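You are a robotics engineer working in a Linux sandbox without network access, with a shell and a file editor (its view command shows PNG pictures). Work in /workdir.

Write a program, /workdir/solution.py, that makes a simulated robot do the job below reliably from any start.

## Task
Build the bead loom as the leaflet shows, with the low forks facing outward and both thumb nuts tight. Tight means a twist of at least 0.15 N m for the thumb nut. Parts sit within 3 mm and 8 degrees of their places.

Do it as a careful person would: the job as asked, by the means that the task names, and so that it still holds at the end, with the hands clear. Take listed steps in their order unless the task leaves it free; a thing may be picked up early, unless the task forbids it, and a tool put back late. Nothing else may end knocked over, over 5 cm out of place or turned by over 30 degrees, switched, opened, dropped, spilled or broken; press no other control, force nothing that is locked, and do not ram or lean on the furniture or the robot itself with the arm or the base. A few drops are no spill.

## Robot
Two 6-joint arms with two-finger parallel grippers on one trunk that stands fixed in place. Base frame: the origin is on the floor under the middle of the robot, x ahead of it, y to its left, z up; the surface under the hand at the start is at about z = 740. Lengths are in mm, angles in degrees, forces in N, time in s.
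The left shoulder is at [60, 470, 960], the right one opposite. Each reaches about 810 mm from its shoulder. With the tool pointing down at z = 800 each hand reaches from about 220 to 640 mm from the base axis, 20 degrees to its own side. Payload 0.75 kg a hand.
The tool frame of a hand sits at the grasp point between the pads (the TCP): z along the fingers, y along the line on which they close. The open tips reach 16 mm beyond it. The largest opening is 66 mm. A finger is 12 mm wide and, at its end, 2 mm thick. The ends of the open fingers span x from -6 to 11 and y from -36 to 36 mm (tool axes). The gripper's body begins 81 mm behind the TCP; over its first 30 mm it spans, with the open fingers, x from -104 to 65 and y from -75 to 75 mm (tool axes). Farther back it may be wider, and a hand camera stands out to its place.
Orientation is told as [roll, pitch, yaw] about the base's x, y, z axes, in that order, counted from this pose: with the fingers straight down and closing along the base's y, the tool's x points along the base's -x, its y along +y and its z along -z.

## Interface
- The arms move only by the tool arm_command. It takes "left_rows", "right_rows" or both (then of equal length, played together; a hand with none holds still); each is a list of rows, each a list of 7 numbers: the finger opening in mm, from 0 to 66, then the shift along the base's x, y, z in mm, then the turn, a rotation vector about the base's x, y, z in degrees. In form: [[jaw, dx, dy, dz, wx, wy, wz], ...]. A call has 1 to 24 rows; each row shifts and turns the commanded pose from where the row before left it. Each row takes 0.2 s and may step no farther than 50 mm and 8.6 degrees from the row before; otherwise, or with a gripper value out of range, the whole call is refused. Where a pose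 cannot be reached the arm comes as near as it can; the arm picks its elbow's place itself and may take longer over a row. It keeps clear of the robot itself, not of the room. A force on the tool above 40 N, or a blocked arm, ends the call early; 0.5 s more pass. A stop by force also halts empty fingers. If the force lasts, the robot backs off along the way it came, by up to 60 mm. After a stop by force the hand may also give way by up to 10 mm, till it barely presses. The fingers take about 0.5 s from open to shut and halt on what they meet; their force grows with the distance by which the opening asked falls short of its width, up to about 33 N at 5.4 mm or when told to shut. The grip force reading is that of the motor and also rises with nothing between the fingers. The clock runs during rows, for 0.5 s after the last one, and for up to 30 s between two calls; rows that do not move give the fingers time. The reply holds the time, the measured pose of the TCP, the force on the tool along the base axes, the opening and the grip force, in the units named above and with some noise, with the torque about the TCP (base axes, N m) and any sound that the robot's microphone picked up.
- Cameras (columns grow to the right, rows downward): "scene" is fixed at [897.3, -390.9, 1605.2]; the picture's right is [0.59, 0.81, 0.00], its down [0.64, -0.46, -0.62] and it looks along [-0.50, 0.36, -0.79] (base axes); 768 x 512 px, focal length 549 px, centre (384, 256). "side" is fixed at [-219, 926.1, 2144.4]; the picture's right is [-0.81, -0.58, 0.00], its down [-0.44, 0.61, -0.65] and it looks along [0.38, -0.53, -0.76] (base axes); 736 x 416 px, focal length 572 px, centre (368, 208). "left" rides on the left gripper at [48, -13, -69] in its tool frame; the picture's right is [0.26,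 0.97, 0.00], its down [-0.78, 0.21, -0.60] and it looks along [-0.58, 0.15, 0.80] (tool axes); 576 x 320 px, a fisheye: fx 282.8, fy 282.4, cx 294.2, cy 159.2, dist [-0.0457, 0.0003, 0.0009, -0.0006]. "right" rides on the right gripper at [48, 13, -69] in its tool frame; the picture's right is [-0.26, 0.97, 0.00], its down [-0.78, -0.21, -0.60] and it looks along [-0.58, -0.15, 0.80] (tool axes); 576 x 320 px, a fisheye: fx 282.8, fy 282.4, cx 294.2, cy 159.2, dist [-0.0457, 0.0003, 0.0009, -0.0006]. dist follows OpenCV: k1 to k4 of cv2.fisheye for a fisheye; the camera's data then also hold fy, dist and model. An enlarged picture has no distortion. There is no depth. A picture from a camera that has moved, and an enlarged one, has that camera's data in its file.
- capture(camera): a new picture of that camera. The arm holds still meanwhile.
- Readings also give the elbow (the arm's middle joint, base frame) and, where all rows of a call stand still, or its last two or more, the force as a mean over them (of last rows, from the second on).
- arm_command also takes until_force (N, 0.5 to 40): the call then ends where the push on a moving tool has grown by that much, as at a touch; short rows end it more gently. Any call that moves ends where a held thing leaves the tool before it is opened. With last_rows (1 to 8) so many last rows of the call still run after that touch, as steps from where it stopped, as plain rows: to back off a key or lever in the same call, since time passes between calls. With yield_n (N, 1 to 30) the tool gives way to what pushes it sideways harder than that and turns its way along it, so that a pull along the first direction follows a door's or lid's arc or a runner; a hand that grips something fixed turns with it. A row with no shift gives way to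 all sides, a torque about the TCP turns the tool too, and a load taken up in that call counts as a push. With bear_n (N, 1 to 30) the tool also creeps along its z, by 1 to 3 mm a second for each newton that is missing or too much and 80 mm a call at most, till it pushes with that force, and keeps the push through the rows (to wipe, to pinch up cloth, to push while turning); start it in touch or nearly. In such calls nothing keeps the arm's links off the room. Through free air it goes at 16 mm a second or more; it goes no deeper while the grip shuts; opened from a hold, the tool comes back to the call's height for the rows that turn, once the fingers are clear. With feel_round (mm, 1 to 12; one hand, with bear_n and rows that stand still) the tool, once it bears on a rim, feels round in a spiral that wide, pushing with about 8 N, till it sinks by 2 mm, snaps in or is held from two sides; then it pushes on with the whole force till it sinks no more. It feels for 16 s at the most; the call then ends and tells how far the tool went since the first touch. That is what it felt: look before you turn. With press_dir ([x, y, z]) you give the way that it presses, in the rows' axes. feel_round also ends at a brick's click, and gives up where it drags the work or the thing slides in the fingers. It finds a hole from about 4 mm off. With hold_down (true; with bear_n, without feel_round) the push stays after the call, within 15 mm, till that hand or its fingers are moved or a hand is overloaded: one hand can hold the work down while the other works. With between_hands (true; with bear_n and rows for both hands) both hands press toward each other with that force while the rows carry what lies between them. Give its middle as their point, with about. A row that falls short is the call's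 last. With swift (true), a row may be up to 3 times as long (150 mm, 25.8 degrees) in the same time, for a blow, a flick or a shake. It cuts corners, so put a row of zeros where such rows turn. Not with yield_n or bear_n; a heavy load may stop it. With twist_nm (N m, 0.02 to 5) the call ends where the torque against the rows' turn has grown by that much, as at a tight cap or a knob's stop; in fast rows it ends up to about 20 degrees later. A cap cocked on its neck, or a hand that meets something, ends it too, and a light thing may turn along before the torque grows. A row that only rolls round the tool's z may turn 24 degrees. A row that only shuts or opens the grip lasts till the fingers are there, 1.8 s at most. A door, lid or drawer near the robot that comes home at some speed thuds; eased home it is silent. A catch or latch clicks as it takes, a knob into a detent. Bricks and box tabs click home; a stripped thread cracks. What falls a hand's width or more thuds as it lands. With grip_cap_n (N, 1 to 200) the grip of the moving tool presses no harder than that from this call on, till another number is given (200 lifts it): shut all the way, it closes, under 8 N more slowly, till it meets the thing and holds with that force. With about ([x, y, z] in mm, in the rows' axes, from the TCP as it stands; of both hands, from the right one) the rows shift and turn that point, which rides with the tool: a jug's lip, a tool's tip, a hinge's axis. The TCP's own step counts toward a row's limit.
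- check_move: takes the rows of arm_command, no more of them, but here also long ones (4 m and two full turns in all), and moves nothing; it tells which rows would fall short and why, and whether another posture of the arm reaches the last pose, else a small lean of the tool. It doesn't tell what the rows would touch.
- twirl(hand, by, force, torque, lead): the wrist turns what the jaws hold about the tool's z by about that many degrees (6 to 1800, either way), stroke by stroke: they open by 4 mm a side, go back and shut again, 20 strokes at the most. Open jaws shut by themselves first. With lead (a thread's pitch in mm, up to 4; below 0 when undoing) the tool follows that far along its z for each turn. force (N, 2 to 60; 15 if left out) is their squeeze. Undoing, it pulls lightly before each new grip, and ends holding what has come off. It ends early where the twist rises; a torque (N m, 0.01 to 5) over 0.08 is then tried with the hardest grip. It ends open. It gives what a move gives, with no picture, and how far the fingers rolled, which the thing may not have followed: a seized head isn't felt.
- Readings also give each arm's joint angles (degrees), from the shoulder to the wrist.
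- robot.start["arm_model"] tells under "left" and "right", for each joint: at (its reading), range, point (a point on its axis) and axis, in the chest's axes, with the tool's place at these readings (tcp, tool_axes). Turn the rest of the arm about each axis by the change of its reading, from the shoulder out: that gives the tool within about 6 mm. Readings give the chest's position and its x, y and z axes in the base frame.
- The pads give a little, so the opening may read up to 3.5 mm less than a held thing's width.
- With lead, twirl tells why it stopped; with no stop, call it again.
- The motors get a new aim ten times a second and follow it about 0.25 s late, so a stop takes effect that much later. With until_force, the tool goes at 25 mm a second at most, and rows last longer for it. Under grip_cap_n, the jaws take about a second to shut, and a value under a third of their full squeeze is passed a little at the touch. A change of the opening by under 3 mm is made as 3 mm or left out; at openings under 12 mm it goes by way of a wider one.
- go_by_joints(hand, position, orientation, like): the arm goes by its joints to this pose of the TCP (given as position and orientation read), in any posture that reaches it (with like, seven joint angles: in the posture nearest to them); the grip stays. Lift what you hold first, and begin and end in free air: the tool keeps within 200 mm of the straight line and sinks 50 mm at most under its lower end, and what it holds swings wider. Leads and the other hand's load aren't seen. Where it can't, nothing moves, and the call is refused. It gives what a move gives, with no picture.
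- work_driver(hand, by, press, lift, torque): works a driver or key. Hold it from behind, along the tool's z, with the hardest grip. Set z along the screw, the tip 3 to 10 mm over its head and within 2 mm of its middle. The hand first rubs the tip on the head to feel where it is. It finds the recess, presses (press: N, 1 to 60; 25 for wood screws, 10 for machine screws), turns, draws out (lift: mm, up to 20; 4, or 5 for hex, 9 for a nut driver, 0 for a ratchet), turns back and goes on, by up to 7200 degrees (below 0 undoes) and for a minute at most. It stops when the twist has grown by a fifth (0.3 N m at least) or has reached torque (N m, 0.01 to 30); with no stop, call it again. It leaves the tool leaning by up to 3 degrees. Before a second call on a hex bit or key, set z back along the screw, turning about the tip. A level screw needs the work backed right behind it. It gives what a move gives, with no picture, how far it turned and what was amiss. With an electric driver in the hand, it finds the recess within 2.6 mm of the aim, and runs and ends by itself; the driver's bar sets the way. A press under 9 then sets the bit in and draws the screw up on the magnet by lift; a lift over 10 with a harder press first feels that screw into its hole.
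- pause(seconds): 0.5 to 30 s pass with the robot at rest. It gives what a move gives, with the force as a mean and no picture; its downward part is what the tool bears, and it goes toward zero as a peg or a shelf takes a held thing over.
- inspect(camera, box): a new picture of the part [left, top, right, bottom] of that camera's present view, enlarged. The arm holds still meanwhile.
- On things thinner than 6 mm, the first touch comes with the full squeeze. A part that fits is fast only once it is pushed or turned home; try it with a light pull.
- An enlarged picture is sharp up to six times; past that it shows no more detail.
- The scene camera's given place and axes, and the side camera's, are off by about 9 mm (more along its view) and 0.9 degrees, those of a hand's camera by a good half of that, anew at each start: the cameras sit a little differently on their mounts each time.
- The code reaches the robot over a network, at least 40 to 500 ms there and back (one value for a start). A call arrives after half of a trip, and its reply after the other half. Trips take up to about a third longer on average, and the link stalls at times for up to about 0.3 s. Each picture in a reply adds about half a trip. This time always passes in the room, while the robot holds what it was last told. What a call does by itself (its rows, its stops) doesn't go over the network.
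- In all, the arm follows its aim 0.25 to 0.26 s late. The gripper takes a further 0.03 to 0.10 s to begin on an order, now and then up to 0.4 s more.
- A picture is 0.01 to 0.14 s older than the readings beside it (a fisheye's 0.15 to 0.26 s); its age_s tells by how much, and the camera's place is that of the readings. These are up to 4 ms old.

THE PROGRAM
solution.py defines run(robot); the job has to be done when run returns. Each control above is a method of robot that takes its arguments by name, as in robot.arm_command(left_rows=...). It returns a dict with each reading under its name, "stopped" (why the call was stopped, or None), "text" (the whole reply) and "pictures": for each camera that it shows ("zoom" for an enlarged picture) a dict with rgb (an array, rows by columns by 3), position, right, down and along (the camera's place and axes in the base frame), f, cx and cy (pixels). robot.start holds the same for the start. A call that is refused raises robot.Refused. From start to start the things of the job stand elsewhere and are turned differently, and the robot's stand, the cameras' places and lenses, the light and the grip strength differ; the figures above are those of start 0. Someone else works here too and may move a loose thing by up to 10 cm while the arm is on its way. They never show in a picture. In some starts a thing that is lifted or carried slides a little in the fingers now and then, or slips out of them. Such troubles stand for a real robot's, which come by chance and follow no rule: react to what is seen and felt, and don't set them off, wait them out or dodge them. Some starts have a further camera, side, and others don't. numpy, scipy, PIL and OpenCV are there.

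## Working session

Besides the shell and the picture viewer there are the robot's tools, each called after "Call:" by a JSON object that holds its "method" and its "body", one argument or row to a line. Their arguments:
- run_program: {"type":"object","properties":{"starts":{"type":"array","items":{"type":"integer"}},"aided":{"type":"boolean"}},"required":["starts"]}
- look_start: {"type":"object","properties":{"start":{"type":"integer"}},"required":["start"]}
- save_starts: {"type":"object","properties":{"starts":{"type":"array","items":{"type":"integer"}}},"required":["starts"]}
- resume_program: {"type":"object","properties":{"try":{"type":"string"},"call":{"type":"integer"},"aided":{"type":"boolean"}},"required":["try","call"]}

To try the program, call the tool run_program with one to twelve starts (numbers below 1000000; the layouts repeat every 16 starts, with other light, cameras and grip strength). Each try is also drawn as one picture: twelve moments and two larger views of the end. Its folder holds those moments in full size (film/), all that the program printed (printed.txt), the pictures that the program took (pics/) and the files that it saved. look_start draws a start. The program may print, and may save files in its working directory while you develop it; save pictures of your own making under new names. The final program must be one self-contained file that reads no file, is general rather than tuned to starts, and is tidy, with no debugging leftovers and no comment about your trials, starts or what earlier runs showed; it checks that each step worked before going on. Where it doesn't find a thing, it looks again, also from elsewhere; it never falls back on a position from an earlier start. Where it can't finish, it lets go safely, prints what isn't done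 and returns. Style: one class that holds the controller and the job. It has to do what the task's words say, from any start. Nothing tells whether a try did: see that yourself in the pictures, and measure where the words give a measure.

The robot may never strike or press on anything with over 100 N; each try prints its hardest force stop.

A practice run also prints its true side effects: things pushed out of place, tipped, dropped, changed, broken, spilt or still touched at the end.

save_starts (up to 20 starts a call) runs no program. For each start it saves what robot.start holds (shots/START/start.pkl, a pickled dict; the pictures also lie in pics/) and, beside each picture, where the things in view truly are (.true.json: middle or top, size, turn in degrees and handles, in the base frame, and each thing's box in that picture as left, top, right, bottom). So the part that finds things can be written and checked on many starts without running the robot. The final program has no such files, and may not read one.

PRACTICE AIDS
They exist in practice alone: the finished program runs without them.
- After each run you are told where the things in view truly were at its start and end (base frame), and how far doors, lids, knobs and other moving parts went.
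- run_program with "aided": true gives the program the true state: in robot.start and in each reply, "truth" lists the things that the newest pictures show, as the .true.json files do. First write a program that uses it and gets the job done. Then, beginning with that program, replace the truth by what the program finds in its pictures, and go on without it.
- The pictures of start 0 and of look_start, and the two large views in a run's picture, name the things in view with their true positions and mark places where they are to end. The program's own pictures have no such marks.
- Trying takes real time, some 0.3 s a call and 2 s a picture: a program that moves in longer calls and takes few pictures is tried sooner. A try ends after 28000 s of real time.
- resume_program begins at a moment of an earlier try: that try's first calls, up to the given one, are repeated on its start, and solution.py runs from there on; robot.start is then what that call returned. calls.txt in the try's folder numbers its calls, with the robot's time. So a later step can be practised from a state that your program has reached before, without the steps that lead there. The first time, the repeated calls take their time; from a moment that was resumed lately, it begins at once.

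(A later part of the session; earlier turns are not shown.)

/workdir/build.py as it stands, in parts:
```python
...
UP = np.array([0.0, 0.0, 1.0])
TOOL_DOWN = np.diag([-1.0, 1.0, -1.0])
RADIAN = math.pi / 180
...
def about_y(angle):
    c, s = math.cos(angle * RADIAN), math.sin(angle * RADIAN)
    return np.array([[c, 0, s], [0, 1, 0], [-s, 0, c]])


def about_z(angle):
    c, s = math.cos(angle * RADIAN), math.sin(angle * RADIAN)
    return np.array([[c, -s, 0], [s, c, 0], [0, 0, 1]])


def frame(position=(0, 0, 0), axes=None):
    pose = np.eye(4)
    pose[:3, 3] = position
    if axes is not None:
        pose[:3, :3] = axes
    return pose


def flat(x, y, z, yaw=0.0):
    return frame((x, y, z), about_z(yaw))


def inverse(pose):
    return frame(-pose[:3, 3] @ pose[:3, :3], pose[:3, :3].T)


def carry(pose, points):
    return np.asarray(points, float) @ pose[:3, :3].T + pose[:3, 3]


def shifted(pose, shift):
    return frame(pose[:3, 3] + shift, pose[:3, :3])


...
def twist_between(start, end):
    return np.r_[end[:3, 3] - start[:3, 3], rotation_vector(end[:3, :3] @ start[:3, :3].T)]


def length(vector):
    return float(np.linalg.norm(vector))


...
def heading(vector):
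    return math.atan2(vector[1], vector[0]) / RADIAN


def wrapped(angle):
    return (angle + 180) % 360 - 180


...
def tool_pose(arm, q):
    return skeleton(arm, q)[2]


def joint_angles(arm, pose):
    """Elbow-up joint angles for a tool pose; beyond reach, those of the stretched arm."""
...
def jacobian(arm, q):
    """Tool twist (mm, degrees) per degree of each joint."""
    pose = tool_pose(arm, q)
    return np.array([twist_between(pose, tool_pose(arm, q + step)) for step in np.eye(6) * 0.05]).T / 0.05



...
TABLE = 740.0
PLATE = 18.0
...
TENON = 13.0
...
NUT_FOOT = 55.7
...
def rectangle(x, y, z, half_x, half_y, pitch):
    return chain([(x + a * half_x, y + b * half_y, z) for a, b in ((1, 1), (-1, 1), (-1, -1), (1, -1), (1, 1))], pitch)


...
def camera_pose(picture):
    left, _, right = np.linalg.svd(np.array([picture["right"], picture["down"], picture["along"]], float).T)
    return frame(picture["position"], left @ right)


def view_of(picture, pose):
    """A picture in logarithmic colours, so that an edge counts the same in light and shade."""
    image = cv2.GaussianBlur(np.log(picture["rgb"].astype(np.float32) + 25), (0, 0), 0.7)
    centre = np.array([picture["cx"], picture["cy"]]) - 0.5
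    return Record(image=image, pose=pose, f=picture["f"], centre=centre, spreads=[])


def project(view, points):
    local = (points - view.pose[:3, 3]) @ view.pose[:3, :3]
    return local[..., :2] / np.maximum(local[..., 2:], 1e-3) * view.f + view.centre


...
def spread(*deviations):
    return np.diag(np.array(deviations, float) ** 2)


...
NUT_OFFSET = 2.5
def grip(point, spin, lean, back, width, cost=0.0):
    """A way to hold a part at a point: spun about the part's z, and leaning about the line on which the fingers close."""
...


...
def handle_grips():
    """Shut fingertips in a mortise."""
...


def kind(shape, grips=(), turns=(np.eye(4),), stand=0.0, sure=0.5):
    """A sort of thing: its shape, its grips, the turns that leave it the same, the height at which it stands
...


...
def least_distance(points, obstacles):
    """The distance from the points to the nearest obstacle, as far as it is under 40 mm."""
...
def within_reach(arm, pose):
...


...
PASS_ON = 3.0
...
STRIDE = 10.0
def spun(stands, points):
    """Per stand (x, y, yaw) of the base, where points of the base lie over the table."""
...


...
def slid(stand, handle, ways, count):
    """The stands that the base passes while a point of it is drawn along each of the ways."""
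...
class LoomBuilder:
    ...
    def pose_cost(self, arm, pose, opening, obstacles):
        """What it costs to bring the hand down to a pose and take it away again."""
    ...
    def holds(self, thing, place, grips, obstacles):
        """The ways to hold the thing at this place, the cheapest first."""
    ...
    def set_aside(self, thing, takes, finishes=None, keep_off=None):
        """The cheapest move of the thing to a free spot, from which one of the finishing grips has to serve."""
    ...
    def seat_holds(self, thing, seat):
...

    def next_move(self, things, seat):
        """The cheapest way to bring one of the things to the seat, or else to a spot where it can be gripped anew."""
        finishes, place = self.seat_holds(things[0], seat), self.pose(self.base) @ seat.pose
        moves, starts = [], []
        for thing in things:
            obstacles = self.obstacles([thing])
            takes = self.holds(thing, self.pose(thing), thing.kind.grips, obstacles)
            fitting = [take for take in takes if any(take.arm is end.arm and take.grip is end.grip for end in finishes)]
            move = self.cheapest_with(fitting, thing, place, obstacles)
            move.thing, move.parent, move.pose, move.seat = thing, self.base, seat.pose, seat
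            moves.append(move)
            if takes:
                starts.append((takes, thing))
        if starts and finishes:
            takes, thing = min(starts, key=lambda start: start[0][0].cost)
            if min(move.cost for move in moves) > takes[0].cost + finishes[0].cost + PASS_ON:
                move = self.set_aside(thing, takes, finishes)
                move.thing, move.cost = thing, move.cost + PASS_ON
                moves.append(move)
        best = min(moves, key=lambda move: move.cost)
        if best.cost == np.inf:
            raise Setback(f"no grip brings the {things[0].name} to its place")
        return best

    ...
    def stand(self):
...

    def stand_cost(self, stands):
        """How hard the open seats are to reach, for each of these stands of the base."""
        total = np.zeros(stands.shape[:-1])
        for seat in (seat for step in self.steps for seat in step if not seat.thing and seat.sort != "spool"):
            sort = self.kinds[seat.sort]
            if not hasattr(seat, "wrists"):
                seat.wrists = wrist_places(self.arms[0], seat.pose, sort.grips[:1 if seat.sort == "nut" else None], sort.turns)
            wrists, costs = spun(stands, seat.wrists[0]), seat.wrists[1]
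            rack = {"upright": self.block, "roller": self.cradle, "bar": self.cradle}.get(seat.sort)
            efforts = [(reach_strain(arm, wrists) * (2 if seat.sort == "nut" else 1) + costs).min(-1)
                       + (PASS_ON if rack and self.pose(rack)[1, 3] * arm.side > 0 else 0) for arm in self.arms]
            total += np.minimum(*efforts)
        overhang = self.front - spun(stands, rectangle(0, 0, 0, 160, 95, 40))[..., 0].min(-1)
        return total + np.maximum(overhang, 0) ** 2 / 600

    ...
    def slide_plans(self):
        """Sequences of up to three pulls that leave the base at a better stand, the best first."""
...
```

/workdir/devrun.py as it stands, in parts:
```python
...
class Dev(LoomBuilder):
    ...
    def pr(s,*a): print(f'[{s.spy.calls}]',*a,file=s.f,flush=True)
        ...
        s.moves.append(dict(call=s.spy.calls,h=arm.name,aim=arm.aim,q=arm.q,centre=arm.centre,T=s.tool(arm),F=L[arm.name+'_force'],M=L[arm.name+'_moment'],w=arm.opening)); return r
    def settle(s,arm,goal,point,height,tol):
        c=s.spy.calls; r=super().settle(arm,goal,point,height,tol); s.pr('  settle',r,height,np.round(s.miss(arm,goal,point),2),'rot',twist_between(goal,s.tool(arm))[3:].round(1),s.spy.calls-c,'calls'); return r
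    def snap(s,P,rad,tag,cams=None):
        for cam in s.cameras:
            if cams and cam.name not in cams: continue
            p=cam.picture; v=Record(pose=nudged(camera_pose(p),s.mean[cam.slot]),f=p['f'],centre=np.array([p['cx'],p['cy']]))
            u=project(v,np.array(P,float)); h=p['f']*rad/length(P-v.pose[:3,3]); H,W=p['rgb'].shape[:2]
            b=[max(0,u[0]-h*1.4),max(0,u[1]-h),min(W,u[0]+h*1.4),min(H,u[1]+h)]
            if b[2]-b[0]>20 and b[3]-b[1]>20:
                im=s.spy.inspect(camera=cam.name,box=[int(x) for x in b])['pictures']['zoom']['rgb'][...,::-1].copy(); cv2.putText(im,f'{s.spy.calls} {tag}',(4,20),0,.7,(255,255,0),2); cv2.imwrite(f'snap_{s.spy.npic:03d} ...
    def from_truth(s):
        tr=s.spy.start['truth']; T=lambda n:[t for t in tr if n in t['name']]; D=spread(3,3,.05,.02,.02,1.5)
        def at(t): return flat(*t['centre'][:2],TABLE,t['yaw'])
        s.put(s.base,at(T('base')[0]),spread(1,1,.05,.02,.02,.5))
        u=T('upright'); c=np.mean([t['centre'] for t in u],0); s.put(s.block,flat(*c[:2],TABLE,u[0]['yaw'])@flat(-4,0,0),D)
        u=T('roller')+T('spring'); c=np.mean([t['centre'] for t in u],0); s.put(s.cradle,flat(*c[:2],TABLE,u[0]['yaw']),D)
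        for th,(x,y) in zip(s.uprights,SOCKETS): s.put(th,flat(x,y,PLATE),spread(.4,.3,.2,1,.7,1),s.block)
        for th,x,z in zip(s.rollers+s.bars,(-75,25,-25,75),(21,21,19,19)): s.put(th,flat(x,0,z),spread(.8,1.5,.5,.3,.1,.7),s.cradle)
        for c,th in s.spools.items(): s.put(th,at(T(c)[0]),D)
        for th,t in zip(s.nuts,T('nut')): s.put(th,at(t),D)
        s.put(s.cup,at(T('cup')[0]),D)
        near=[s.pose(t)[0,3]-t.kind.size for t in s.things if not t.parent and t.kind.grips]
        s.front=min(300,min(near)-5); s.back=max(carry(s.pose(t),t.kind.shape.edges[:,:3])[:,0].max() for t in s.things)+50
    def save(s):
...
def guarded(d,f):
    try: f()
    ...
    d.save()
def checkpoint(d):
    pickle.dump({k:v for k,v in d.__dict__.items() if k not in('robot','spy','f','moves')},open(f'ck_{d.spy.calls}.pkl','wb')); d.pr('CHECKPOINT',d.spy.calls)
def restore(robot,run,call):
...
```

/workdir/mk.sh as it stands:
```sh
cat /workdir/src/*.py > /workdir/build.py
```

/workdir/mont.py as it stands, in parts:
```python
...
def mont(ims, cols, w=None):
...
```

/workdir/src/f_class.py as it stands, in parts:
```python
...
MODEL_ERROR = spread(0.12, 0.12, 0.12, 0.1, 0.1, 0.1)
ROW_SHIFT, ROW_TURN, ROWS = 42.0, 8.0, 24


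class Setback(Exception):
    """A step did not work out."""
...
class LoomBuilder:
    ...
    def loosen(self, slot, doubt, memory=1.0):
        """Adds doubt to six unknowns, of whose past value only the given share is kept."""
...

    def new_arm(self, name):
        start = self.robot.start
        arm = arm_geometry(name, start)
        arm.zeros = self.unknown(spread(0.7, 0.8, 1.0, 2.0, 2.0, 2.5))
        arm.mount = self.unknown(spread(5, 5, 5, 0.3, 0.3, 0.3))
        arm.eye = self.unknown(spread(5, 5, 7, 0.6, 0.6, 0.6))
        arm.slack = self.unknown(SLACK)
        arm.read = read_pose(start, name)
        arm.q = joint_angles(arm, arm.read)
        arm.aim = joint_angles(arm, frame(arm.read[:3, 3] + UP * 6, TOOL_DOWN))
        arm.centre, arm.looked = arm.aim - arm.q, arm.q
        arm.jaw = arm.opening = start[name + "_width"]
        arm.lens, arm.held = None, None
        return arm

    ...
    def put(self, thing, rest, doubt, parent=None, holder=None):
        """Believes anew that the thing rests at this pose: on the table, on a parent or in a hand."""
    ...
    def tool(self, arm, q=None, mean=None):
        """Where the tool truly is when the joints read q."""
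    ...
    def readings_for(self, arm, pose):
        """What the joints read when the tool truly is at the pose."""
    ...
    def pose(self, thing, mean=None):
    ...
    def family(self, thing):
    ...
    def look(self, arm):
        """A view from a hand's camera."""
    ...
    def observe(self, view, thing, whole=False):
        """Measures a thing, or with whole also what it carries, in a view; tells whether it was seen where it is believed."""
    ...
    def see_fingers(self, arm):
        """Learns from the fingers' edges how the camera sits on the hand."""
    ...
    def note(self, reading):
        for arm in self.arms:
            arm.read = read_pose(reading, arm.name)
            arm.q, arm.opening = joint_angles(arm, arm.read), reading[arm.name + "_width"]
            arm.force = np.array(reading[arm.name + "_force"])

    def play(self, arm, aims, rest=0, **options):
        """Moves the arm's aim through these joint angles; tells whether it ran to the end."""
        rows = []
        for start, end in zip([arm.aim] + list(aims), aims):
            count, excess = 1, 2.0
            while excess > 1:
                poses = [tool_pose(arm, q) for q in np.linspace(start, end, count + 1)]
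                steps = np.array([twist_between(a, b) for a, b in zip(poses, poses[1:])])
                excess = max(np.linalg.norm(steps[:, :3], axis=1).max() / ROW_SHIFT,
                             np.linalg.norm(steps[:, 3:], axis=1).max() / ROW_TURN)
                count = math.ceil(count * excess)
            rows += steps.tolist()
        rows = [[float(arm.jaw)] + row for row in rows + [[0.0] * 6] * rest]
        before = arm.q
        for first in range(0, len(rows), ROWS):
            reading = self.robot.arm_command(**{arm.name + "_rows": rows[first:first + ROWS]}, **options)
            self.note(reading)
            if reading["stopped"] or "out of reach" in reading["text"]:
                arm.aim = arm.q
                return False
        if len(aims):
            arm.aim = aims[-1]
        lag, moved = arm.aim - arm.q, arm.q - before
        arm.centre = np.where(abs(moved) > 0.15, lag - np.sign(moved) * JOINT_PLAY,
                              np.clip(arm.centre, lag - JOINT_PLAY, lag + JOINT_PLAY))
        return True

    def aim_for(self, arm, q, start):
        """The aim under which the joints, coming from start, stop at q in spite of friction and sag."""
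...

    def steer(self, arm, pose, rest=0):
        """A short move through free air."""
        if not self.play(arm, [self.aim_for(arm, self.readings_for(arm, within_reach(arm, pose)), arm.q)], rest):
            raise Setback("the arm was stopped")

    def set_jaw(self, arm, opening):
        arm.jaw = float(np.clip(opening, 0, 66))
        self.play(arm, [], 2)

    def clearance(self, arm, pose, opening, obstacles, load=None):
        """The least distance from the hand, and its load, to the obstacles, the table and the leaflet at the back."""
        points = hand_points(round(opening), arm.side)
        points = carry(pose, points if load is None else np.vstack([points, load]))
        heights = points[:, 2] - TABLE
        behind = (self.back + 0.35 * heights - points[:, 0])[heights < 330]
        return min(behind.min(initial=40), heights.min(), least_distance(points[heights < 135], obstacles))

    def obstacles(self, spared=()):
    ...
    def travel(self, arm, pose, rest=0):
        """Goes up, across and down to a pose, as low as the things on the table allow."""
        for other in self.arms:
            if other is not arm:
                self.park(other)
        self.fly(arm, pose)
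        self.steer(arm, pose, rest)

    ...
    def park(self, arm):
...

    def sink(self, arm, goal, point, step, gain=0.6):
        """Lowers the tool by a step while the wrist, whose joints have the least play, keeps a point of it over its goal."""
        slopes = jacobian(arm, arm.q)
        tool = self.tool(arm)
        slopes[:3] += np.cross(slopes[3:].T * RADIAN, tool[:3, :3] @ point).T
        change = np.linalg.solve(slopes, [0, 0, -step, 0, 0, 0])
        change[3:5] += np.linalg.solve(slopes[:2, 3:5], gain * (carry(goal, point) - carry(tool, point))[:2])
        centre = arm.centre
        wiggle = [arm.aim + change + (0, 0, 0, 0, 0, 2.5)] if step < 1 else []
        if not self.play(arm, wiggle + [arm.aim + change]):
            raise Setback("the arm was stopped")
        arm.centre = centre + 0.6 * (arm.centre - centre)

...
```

```bash
cd /workdir; cat > t_slab.py <<'E'
from dev import *
ims=[]
for s,c in ((9,'scene'),(0,'scene'),(5,'scene'),(15,'scene')):
    p=pickle.load(open(f'shots/{s}/start.pkl','rb'))['pictures'][c]; v=view_of(p,camera_pose(p)); im=cv2.resize(p['rgb'][...,::-1],None,fx=1.2,fy=1.2)
    for x,z,col in ((170,833,(0,255,0)),(170,793,(0,255,255)),(60,833,(255,0,0))):
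        for u in project(v,np.array([(x,y,z) for y in range(-600,601,50)],float)): cv2.circle(im,tuple(int(k*1.2) for k in u),2,col,-1)
    ims.append(im)
cv2.imwrite('v/a.jpg',mont(ims,2))
E
python3 t_slab.py; grep -h -A8 '"leaflet"' shots/*/pics/*.true.json | tr -d ' \n' | cut -c1-600
```

```text
(no output)
```

View /workdir/v/a.jpg

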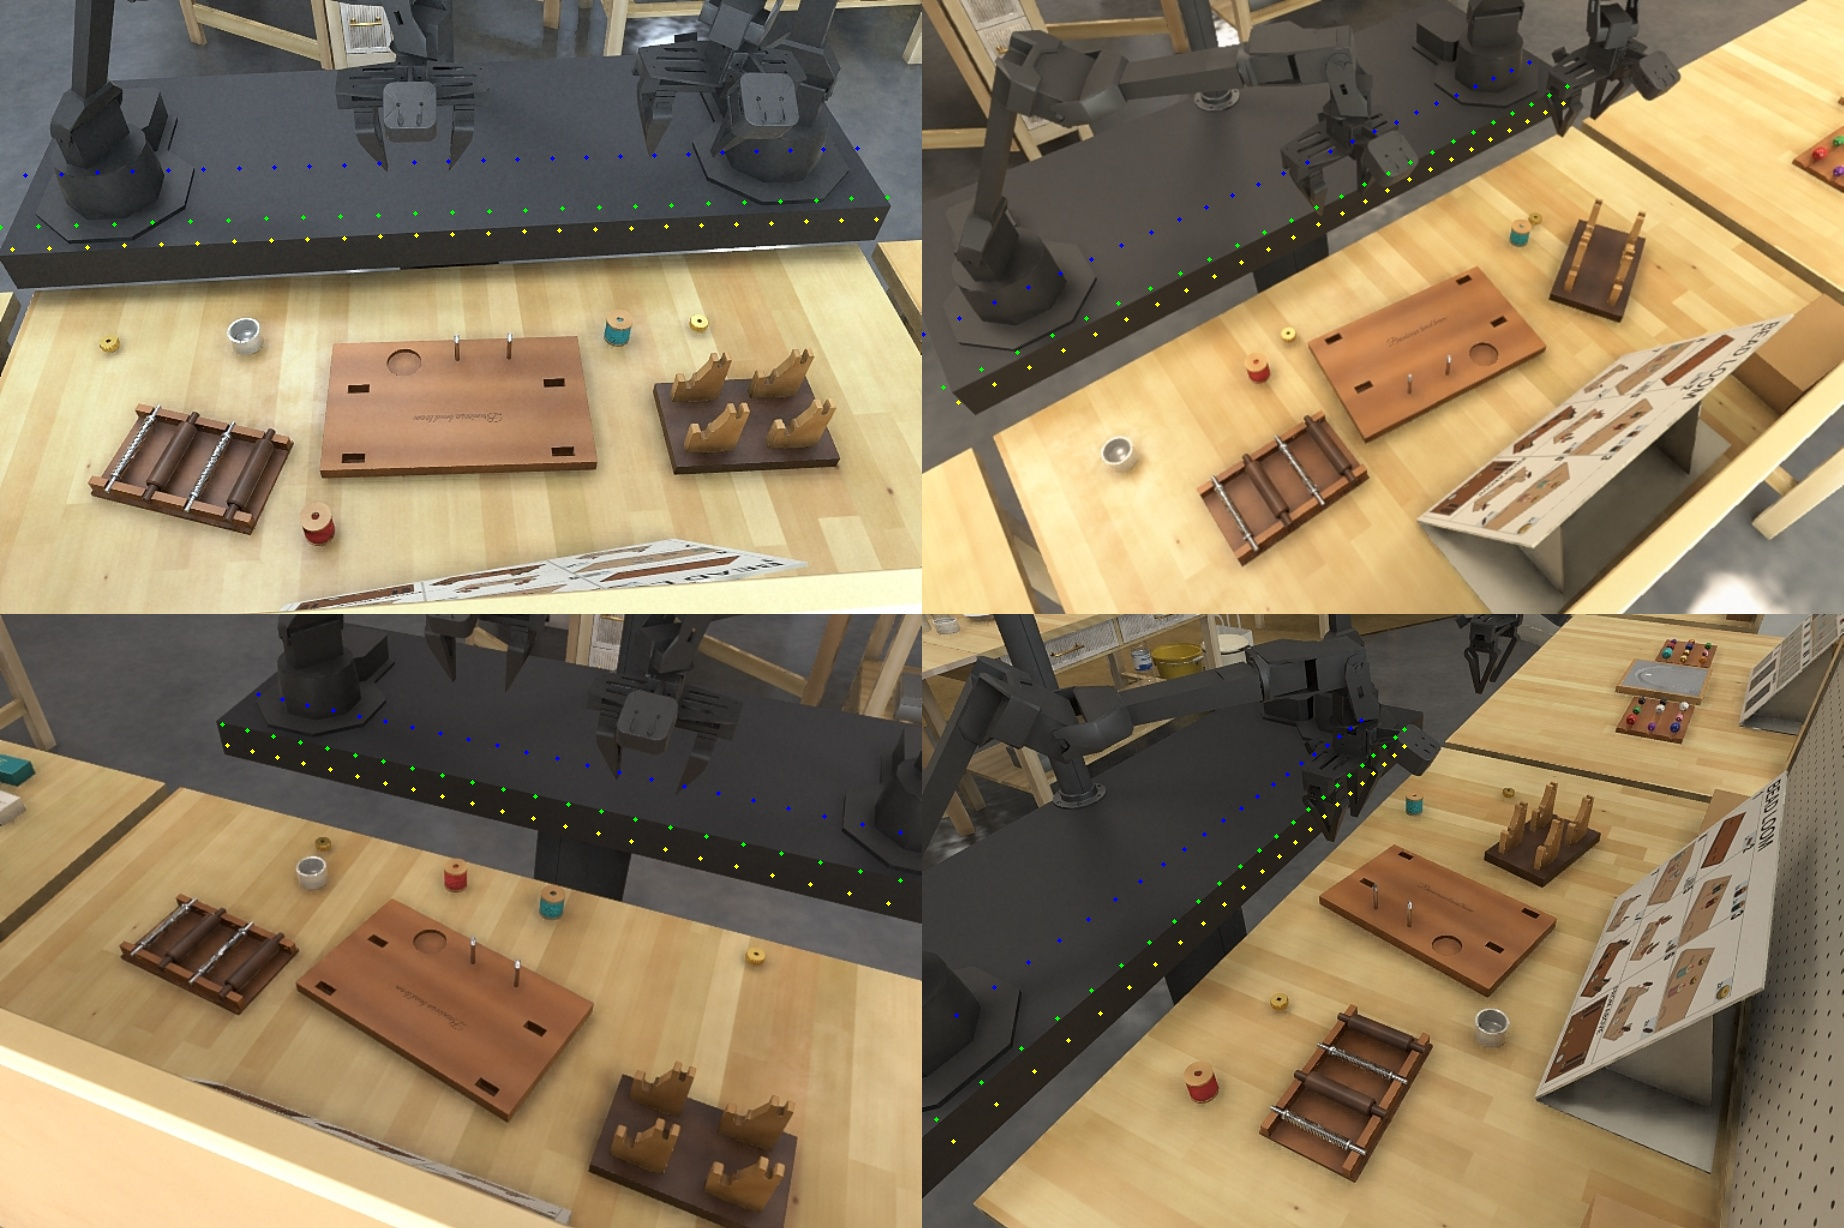

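```bash
cd /workdir; python3 - <<'E'
s=open('/workdir/src/f_class.py').read()
s=s.replace('''        return min(behind.min(initial=40), heights.min(), least_distance(points[heights < 135], obstacles))
''','''        before = np.maximum(points[:, 0] - TRUNK_FRONT, points[:, 2] - TRUNK_TOP)
        return min(behind.min(initial=40), before.min(), heights.min(), least_distance(points[heights < 135], obstacles))
''').replace("to the obstacles, the table and the leaflet at the back.","to the obstacles, the table, the trunk and the leaflet.")
s=s.replace("ROW_SHIFT, ROW_TURN, ROWS = 42.0, 8.0, 24\n","ROW_SHIFT, ROW_TURN, ROW_ROLL, ROWS = 42.0, 8.0, 23.0, 24\nTRUNK_FRONT, TRUNK_TOP = 190.0, 845.0\n")
s=s.replace('''            arm.force = np.array(reading[arm.name + "_force"])
''','''            arm.force, arm.twist = np.array(reading[arm.name + "_force"]), reading[arm.name + "_moment"][2]
''')
s=s.replace('''            count, excess = 1, 2.0
''','''            count, excess = 1, 2.0
            turn = ROW_TURN if abs(end - start)[:5].max() > 1e-9 else ROW_ROLL
''').replace("np.linalg.norm(steps[:, 3:], axis=1).max() / ROW_TURN)","np.linalg.norm(steps[:, 3:], axis=1).max() / turn)")
a=s.index("    def steer(self"); b=s.index("    def set_jaw(")
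s=s[:a]+'''    def steer(self, arm, *poses, rest=0):
        """A short move through free air, by way of these poses."""
        stops = [arm.q] + [self.readings_for(arm, within_reach(arm, pose)) for pose in poses]
        if not self.play(arm, [self.aim_for(arm, q, before) for before, q in zip(stops, stops[1:])], rest):
            raise Setback("the arm was stopped")

'''+s[b:]
s=s.replace("self.steer(arm, pose, rest)","self.steer(arm, pose, rest=rest)")
a=s.index("    def sink(self")
s=s[:a]+'''    def point_slopes(self, arm, point):
        """Shift of a point of the tool, and turn of the tool, per degree of each joint."""
        slopes = jacobian(arm, arm.q)
        slopes[:3] += np.cross(slopes[3:].T * RADIAN, self.tool(arm)[:3, :3] @ point).T
        return slopes

    def sink(self, arm, goal, point, step, gain=0.6):
        """Lowers the tool by a step while the wrist, whose joints have the least play, keeps a point of it over its goal."""
        slopes = self.point_slopes(arm, point)
        change = np.linalg.solve(slopes, [0, 0, -step, 0, 0, 0])
        change[3:5] += np.linalg.solve(slopes[:2, 3:5], gain * (carry(goal, point) - carry(self.tool(arm), point))[:2])
        centre = arm.centre
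        shake = [arm.aim + change + (0, 0, 0, 0, 0, 2.5)] if step < 1 else []
        if not self.play(arm, shake + [arm.aim + change]):
            raise Setback("the arm was stopped")
        arm.centre = centre + 0.6 * (arm.centre - centre)

    def miss(self, arm, goal, point):
        """How far a point of the tool lies beside and above its goal."""
        offset = carry(self.tool(arm), point) - carry(goal, point)
        return length(offset[:2]), offset[2]

    def settle(self, arm, goal, point, height, tolerance):
        """Comes down to this height above the goal with the point right over it."""
        patience = 5
        for _ in range(20):
            beside, above = self.miss(arm, goal, point)
            left = above - height
            if left < 0.8:
                patience -= 1
                if beside < tolerance or patience < 0:
                    break
            if left > 22 or beside > 5:
                self.steer(arm, shifted(goal, UP * (height + max(left / 2.5, 9))))
            else:
                self.sink(arm, goal, point, np.clip(left - 0.5, 0, max(2.0, 0.45 * left)))
        beside, above = self.miss(arm, goal, point)
        if beside > 2.5 or above > height + 2.5:
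            raise Setback("the hand did not come to rest at its goal")

    def lower(self, arm, goal, point, mouth):
        """Lowers the tool until it is at its goal or bears lightly on something, and gives the height that is left."""
        centre, owed, above = arm.centre, 0.0, self.miss(arm, goal, point)[1]
        while above > -0.5:
            step = 2.5 if above > mouth - 5 else np.clip(above - 3, 2.5, 8)
            self.sink(arm, goal, point, step, 0.5 if above > mouth else 0.0)
            before, above = above, self.miss(arm, goal, point)[1]
            owed = max(owed + step - (before - above), 0.0)
            if owed > 14 or (before - above < 0.6 and owed > (3 if above < 1.5 else 8)):
                break
        arm.centre = centre
        return above

    def stir(self, arm, point, radius):
        """Moves a point of the tool round a small level circle, so that a part that bears on a rim drops in."""
        slopes, centre = self.point_slopes(arm, point)[:2, 3:5], arm.centre
        aims = [arm.aim + np.r_[0, 0, 0, np.linalg.solve(slopes, about_z(angle)[:2, 0] * radius), 0]
                for angle in range(0, 405, 45)]
        if not self.play(arm, aims + [arm.aim]):
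            raise Setback("the arm was stopped")
        arm.centre = centre

    def rise(self, arm, height, rest=0):
        start = self.tool(arm)
        self.steer(arm, shifted(start, UP * min(5, height / 2)))
        self.steer(arm, shifted(start, UP * height * 0.4), shifted(start, UP * height), rest=rest)
'''
open('/workdir/src/f_class.py','w').write(s)

s=open('/workdir/src/g_choose.py').read()
s=s.replace('''        overhang = self.front''','''        if any(not seat.thing for seat in self.steps[-1]):
            spots = spun(stands, rectangle(0, 35, PLATE, 70, 40, 70))[..., :2]
            total += sum(np.maximum(np.linalg.norm(spots - arm.shoulder[:2], axis=-1) - 580, 0) ** 2
                         for arm in self.arms).min(-1) / 1200
        overhang = self.front''')
s=s.replace('''                move = self.set_aside(thing, takes, finishes)
''','''                move = self.set_aside(thing, takes, finishes)
                if move.cost == np.inf and takes[0].cost > 1.5:
                    move = self.set_aside(thing, takes)
                    move.cost += 3 * PASS_ON
''')
open('/workdir/src/g_choose.py','w').write(s)
s=open('/workdir/devrun.py').read()
s=s.replace("s.back=max(carry(s.pose(t),t.kind.shape.edges[:,:3])[:,0].max() for t in s.things)+50","s.back=max(650,max(carry(s.pose(t),t.kind.shape.edges[:,:3])[:,0].max() for t in s.things)+20)")
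a=s.index("    def settle(s,"); b=s.index("    def snap(")
s=s[:a]+'''    def settle(s,arm,goal,point,height,tol):
        c=s.spy.calls
        try: super().settle(arm,goal,point,height,tol)
        finally: s.pr('  settle',round(height,1),np.round(s.miss(arm,goal,point),2),'rot',twist_between(goal,s.tool(arm))[3:].round(1),s.spy.calls-c,'calls')
    def lower(s,arm,goal,point,mouth):
        c=s.spy.calls; r=super().lower(arm,goal,point,mouth); s.pr('  lower',np.round(s.miss(arm,goal,point),2),'F',arm.force,s.spy.calls-c,'calls'); return r
    def stir(s,arm,point,radius):
        s.pr('  STIR',radius); return super().stir(arm,point,radius)
    def carry_out(s,m):
        checkpoint(s); s.pr('MOVE',m.thing.name,s.pose(m.thing)[:3,3].round(),m.arm.name,'lean',m.grip.lean,'w',m.grip.width,'cost',round(m.cost,1),'to','seat' if m.seat else 'base' if m.parent else 'table',m.pose[:3,3].round()); return super().carry_out(m)
    def pull(s,p):
        checkpoint(s); s.pr('PULL',p.arm.name,p.handle,s.stand().round(1),'->',p.track[-1].round(1)); r=super().pull(p); s.pr('  pulled',s.stand().round(1)); return r
    def misfit(s,thing,seat):
        r=super().misfit(thing,seat); s.pr('  misfit',thing.name,np.round(r,1)); return r
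    def stroke(s,arm,nut,angle,**k):
        r=super().stroke(arm,nut,angle,**k); s.pr('  stroke',angle,r,'q6',round(arm.q[5]),'M',arm.twist,'w',arm.opening,'off',carry(inverse(s.tool(arm)),s.pose(nut)[:3,3]).round(1),'z',round(s.pose(nut)[2,3]-TABLE,1)); return r
    def report(s,t): s.pr('REPORT',t); print(t)
'''+s[b:]
s=s.replace("; d.pr('CHECKPOINT',d.spy.calls)","")
open('/workdir/devrun.py','w').write(s)
E
cat > src/h_skills.py <<'E'

    # ----------------------------------------------------------------------- taking and placing

    def take(self, move):
        """Looks at the thing from close by, grips it as planned and lifts it clear."""
        arm, hold, thing = move.arm, move.grip, move.thing
        planned = self.pose(thing)
        arm.jaw = 66.0
        self.travel(arm, shifted(planned @ move.start @ hold.pose, UP * 70), 1)
        view = self.look(arm)
        if thing.parent:
            self.observe(view, thing.parent, whole=thing.parent is not self.base)
        if not self.observe(view, thing):
            raise Setback(f"the {thing.name} is not where it was")
        place = self.pose(thing) @ move.start
        goal = place @ hold.pose
        arm.jaw = min(hold.width + 16, 66.0)
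        self.steer(arm, shifted(goal, UP * 45), shifted(goal, UP * 20))
        self.settle(arm, goal, np.array([0, 0, 10.0]), 0, 1.3)
        self.set_jaw(arm, 0)
        if abs(arm.opening + 1.0 - hold.width) > 3.5:
            self.set_jaw(arm, hold.width + 16)
            raise Setback(f"the grip on the {thing.name} missed")
        rest = inverse(self.tool(arm)) @ place
        rest[1, 3] -= carry(rest, hold.pose[:3, 3] + hold.pose[:3, 2] * 10)[1]
        self.put(thing, rest, spread(1, 0.6, 0.8, 2, 2, 2), holder=arm)
        arm.width = arm.opening
        self.rise(arm, 45)

    def see_held(self, arm, view):
        """Measures how the held thing lies in the fingers, where it may have slid."""
        thing = arm.held
        for slide in (spread(1, 0.1, 1, 0.5, 2.5, 0.5), spread(5, 0.5, 6, 2, 10, 3)):
            self.loosen(thing.slot, slide)
            if abs(arm.opening - arm.width) < 3 and self.observe(view, thing):
                return
        raise Setback(f"the {thing.name} is not seen in the hand")

    def hover(self, arm, parent, pose, mouth):
        """Brings the held thing to just above the mouth of its place, looking at both on the way.

        Gives the tool's goal and the point of the tool at which the thing will touch first."""
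        thing = arm.held

        def goal():
            return (self.pose(parent) @ pose if parent else pose) @ inverse(self.in_hand(thing))

        self.travel(arm, shifted(goal(), UP * (mouth + 48)), 1)
        for height in (mouth + 20, mouth + 13):
            view = self.look(arm)
            if parent and not self.observe(view, parent):
                raise Setback(f"the {parent.name} is not where it was")
            self.see_held(arm, view)
            self.steer(arm, shifted(goal(), UP * height), rest=int(height > mouth + 15))
        point = carry(self.in_hand(thing), (0, 0, -TENON * (thing.sort == "upright")))
        self.settle(arm, goal(), point, mouth + 2, 0.8 if mouth else 2.0)
        return goal(), point

    def insert(self, arm, goal, point, mouth):
        """Lowers the held thing all the way, stirring it where it bears on a rim."""
        for radius in (1.5, 2.5, 3.5, 5.0, None):
            left = self.miss(arm, goal, point)[1]
            if radius == 1.5 or left < stuck - 1.5:
                left = self.lower(arm, goal, point, mouth)
            if left < (2.2 if mouth else 4.0):
                return
            if radius:
                stuck = left
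                self.stir(arm, point, radius)
        raise Setback(f"the {arm.held.name} does not go in")

    def let_go(self, arm, parent, pose):
        """Opens the fingers, draws the hand up and looks where the thing has come to rest."""
        thing = arm.held
        self.set_jaw(arm, arm.opening + 15)
        self.put(thing, pose, spread(1.5, 1.5, 1.5, 2, 2, 2), parent)
        self.rise(arm, 60)
        self.confirm(arm, thing)

    def confirm(self, arm, thing):
        self.set_jaw(arm, 66)
        view = self.look(arm)
        if thing.parent:
            self.observe(view, thing.parent)
        if not self.observe(view, thing):
            raise Setback(f"the {thing.name} is not where it was put")

    def misfit(self, thing, seat):
        """By how many millimetres and degrees the thing is off its seat."""
        off = inverse(self.pose(self.base) @ seat.pose) @ self.pose(thing)
        axes = {"upright": (0, 2), "roller": (1,), "bar": (1,)}.get(thing.sort, (2,))
        cosine = min(abs(off[axis, axis]) if axis == 1 else off[axis, axis] for axis in axes)
        return length(off[:3, 3]), math.acos(np.clip(cosine, -1, 1)) / RADIAN

    def carry_out(self, move):
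        """Takes a thing and puts it at a seat or a free spot."""
        arm, thing, seat = move.arm, move.thing, move.seat
        self.take(move)
        if seat and thing.sort == "nut":
            self.screw_on(arm, seat)
        else:
            mouth = seat.depth if seat else 0.0
            self.insert(arm, *self.hover(arm, move.parent, move.pose @ move.end, mouth), mouth)
            self.let_go(arm, move.parent, move.pose @ move.end)
        if seat:
            shift, turn = self.misfit(thing, seat)
            if shift > 2.7 or turn > 6:
                raise Setback(f"the {thing.name} is not fully in its place")
            seat.thing, thing.done = thing, True

    # ----------------------------------------------------------------------- thumb nuts

    def stroke(self, arm, nut, angle, **options):
        """Turns the gripped nut clockwise about its own axis; tells whether the stroke ran to its end."""
        start, axis, aims = tool_pose(arm, arm.aim), frame((NUT_OFFSET, 0, 0)), []
        for turn in np.linspace(0, angle, math.ceil(angle / 7.9) + 1)[1:]:
            aims.append(joint_angles(arm, start @ axis @ flat(0, 0, 0, turn) @ inverse(axis)))
        centre = arm.centre
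        whole = self.play(arm, aims, **options)
        arm.centre = centre
        if abs(arm.opening - arm.width) > 3:
            raise Setback("the thumb nut left the fingers")
        return whole

    def regrip(self, arm, nut, look):
        """Opens the fingers, turns the wrist back and grips the nut again."""
        self.set_jaw(arm, 40)
        back = np.r_[arm.aim[:5], -STROKE / 2 * arm.side]
        turn = tool_pose(arm, back)[:3, :3] - tool_pose(arm, arm.aim)[:3, :3]
        centred = joint_angles(arm, shifted(tool_pose(arm, back), -turn[:, 0] * NUT_OFFSET))
        centre = arm.centre
        if not self.play(arm, [back, centred], 1):
            raise Setback("the arm was stopped")
        arm.centre = centre
        if look:
            self.loosen(self.base.slot, spread(1, 1, 0.01, 0.01, 0.01, 0.3))
            self.loosen(nut.slot, spread(0.1, 0.1, 1, 0.3, 0.3, 0.1))
            view = self.look(arm)
            if not (self.observe(view, self.base) and self.observe(view, nut)):
                raise Setback("the thumb nut is not seen on its stud")
        point = np.array([NUT_OFFSET, 0, 16])
        goal = frame(self.pose(nut)[:3, 3] + UP * 2.5, self.tool(arm)[:3, :3]) @ frame(-point)
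        for _ in range(8):
            beside, above = self.miss(arm, goal, point)
            if above < -2:
                self.steer(arm, shifted(goal, UP * 3))
            elif above > 1.5 or beside > 1.4:
                self.sink(arm, goal, point, 2.0 * (above > 1.5))
            else:
                break
        self.set_jaw(arm, 0)
        if abs(arm.opening - 23) > 2.5:
            raise Setback("the grip on the thumb nut missed")

    def tighten(self, arm, nut, friction):
        """Turns on in small steps while the twist lasts; gives the twist that the nut has borne."""
        twists = [0.0]
        while len(twists) < 18 and arm.q[5] * arm.side < 162:
            if not self.stroke(arm, nut, 4, rest=2):
                raise Setback("the arm was stopped")
            twists.append(arm.twist - friction)
            if sorted(twists)[-2] > FIRM_TWIST or (len(twists) > 6 and max(twists) < 0.1):
                break
        return sorted(twists + [0.0])[-2]

    def screw_on(self, arm, seat):
        """Sets the held nut on its stud and turns it, stroke by stroke, until it is tight."""
        nut = arm.held
        turn = min(nut.kind.turns, key=lambda turn: abs(STROKE / 2 + arm.side * joint_angles(
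            arm, self.pose(self.base) @ seat.pose @ turn @ inverse(self.in_hand(nut)))[5]))
        start = shifted(seat.pose @ turn, UP * (seat.depth - LEAD_IN))
        goal, point = self.hover(arm, self.base, start, LEAD_IN)
        self.lower(arm, goal, point, LEAD_IN)
        self.put(nut, start, spread(0.3, 0.3, 1, 1, 1, 1), self.base)
        frictions = []
        for _ in range(3):
            self.stroke(arm, nut, STROKE / 3)
            frictions.append(arm.twist)
            if self.miss(arm, goal, point)[1] > 2:
                self.stir(arm, point, 2.0)
        if self.miss(arm, goal, point)[1] > 2:
            self.put(nut, shifted(goal, UP * 0) and None, spread(1, 1, 1, 2, 2, 2), holder=arm)
            raise Setback("the thumb nut does not go onto its stud")
        self.run_down(arm, nut, seat, frictions)

    def run_down(self, arm, nut, seat, frictions):
        for count in range(16):
            nut.rest = shifted(nut.rest, -UP * min(STROKE / 360 * PITCH, max(self.pose(nut)[2, 3] - TABLE - NUT_FOOT, 0)))
            self.regrip(arm, nut, look=count % 2 == 0)
            if self.stroke(arm, nut, STROKE, twist_nm=0.1) and arm.twist < np.median(frictions) + 0.12:
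                frictions.append(arm.twist)
            elif self.tighten(arm, nut, np.median(frictions)) > TIGHT:
                self.set_jaw(arm, 40)
                self.rise(arm, 50)
                return self.confirm(arm, nut)
        raise Setback("the thumb nut does not get tight")

    # ----------------------------------------------------------------------- sliding the base

    def pull(self, pull):
        """Draws the base along a planned track by the shut fingertips in a mortise."""
        arm, obstacles = pull.arm, self.obstacles(self.family(self.base)[:1])
        stands = [self.stand(), *pull.track]

        def tool_at(stand, hold):
            return flat(*stand[:2], TABLE, stand[2]) @ frame(pull.handle) @ hold.pose

        def cost(hold):
            return hold.cost + sum(self.pose_cost(arm, tool_at(stands[index], hold), 0, obstacles) / 3
                                   for index in (0, len(stands) // 2, -1))

        hold = min(handle_grips(), key=cost)
        if cost(hold) == np.inf:
            return False
        arm.jaw = 66.0
        self.travel(arm, shifted(tool_at(self.stand(), hold), UP * 70), 1)
        if not self.observe(self.look(arm), self.base):
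            raise Setback("the base is not where it was")
        self.set_jaw(arm, 0)
        goal, tip = tool_at(self.stand(), hold), np.array([2.8, 0, 16])
        self.steer(arm, shifted(goal, UP * 28))
        self.settle(arm, goal, tip, 11, 2.0)
        if self.lower(arm, goal, tip, 9) > 4:
            raise Setback("the fingertips did not find the mortise")
        for first in range(0, len(pull.track), 6):
            leg = pull.track[first:first + 6]
            self.drag(arm, [tool_at(stand, hold) for stand in leg], tip, pull.way)
            beside = self.miss(arm, tool_at(leg[-1], hold), tip)[0]
            self.put(self.base, flat(*leg[-1, :2], TABLE, leg[-1, 2]), spread(8 + beside, 8 + beside, 0.3, 0.1, 0.1, 4))
            if not self.observe(self.look(arm), self.base):
                raise Setback("the base is not where it was drawn")
            if length((self.stand() - leg[-1]) * (1, 1, 2.5)) > 18:
                break
        self.rise(arm, 50)
        self.loosen(self.base.slot, spread(2, 2, 0.05, 0.02, 0.02, 1))
        self.set_jaw(arm, 66)
        if not self.observe(self.look(arm), self.base):
            raise Setback("the base is not where it was drawn")
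        return True

    def drag(self, arm, track, tip, way):
        """Leads the loaded fingertips along a track, its aim running ahead as far as it takes, then eases the load."""
        centre, goal = arm.centre, track[-1]
        for _ in range(len(track) + 10):
            here = carry(self.tool(arm), tip)
            left = (carry(goal, tip) - here)[:2] @ way
            if left < 3 or length(tool_pose(arm, arm.aim)[:3, 3] - arm.read[:3, 3]) > 60:
                break
            near = track[max(len(track) - 1 - int(left / STRIDE), 0)]
            off = carry(near, tip) - here - UP * 2
            off[:2] += way * (min(left, 14) * 2 - off[:2] @ way)
            spin = wrapped(heading(near[:2, 1]) - heading(self.tool(arm)[:2, 1]))
            change = np.linalg.solve(self.point_slopes(arm, tip), np.r_[off / 2, 0, 0, spin / 2])
            if not self.play(arm, [arm.aim + change / 2, arm.aim + change]):
                raise Setback("the arm was stopped")
        for _ in range(2):
            self.play(arm, [joint_angles(arm, frame(arm.read[:3, 3], tool_pose(arm, arm.aim)[:3, :3])) + centre])
        arm.centre = centre

    def bring_base_near(self):
        """Slides the base, with loose parts first set out of its way, until the open seats are within easy reach."""
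        for _ in range(12):
            for plan in self.slide_plans():
                swept = [thing for thing, hit in zip(plan.loose, plan.swept) if hit]
                if swept:
                    takes = self.holds(swept[0], self.pose(swept[0]), swept[0].kind.grips, self.obstacles(swept[:1]))
                    move = self.set_aside(swept[0], takes, keep_off=np.vstack([pull.track for pull in plan.pulls]))
                    if move.cost < np.inf:
                        move.thing = swept[0]
                        self.carry_out(move)
                        break
                elif self.pull(plan.pulls[0]):
                    break
            else:
                return

    # ----------------------------------------------------------------------- the job

    def candidates(self, seat):
        if seat.colour:
            return [self.spools[seat.colour]]
        return [thing for thing in self.things if thing.sort == seat.sort and not thing.done]

    def hardest(self, seats):
        """The seat that is worst to reach goes first, while the others leave it room."""
        return max(seats, key=lambda seat: min([way.cost for way in self.seat_holds(self.candidates(seat)[0], seat)] + [99]))

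    def assemble(self):
        for step in self.steps:
            while any(not seat.thing for seat in step):
                seat = self.hardest([seat for seat in step if not seat.thing])
                while not seat.thing:
                    self.carry_out(self.next_move(self.candidates(seat), seat))
E
python3 - <<'E'
s=open('/workdir/src/h_skills.py').read()
s=s.replace("""        self.lower(arm, goal, point, LEAD_IN)
        self.put(nut, start,""","""        self.lower(arm, goal, point, LEAD_IN)
        in_hand = self.in_hand(nut)
        self.put(nut, start,""").replace("self.put(nut, shifted(goal, UP * 0) and None, spread(1, 1, 1, 2, 2, 2), holder=arm)","self.put(nut, in_hand, spread(1, 1, 1, 2, 2, 2), holder=arm)")
s=s.replace('''        for radius in (1.5, 2.5, 3.5, 5.0, None):
            left = self.miss(arm, goal, point)[1]
            if radius == 1.5 or left < stuck - 1.5:
                left = self.lower(arm, goal, point, mouth)
            if left < (2.2 if mouth else 4.0):
                return
            if radius:
                stuck = left
                self.stir(arm, point, radius)
        raise Setback(f"the {arm.held.name} does not go in")
''','''        left, radii = self.lower(arm, goal, point, mouth), [5.0, 3.5, 2.5, 1.5]
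        while left > (2.2 if mouth else 4.0):
            if not radii:
                raise Setback(f"the {arm.held.name} does not go in")
            self.stir(arm, point, radii.pop())
            stuck, left = left, self.miss(arm, goal, point)[1]
            if left < stuck - 1.5:
                left = self.lower(arm, goal, point, mouth)
''')
open('/workdir/src/h_skills.py','w').write(s)
s=open('/workdir/src/f_class.py').read()
s=s.replace("TRUNK_FRONT, TRUNK_TOP = 190.0, 845.0\n","TRUNK_FRONT, TRUNK_TOP = 190.0, 845.0\nSTROKE, LEAD_IN, PITCH = 270.0, 5.3, 1.0\nTIGHT, FIRM_TWIST = 0.17, 0.24\n")
s=s.replace("spread(0.7, 0.8, 1.0, 2.0, 2.0, 2.5)","spread(1.0, 0.9, 1.1, 3.5, 2.5, 3.0)")
s=s.replace("arm.lens, arm.held = None, None","arm.lens, arm.held, arm.width = None, None, 0.0")
open('/workdir/src/f_class.py','w').write(s)
E
cat >> devrun.py <<'E'
def calibrate(d):
    for a in d.arms: d.park(a)
    for a in d.arms:
        for j in (36,66):
            d.set_jaw(a,j); d.see_fingers(a)
    B=d.pose(d.base)
    for a in d.arms:
        for spin,lean,up in ((0,30,170),(80,10,130),(-80,20,130)):
            P=np.array([B[0,3]-20,B[1,3]-60*a.side,TABLE+PLATE]); R=about_z(heading(P-a.shoulder))@about_y(-lean)@about_z(spin)@TOOL_DOWN
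            d.travel(a,frame(P-R[:,2]*up,R),1); d.observe(d.look(a),d.base)
E
cat > solution.py <<'E'
import sys; sys.path.insert(0,'/workdir')
from devrun import *
def run(robot):
    d=Dev(robot)
    def job():
        d.from_truth(); calibrate(d); d.bring_base_near(); d.assemble()
        for a in d.arms: d.park(a)
    guarded(d,job)
E
sh mk.sh; python3 -c "import solution"; python3 -m pyflakes build.py 2>/dev/null | head; python3 t_plan.py 13
```

```text
13: [476.  48. -92.] cost 20.1 -> [ 429.   59. -107.] 12.2 pulls [('r', 80)] swept 1 1.6s
     spo>T:r0(0.0) spo:r-36(5.4) spo>B:r-9(3.7) spo:l-9(0.4) nut:l0(0.4) FAIL Setback('no grip brings the thumb nut to its place') 1s
```

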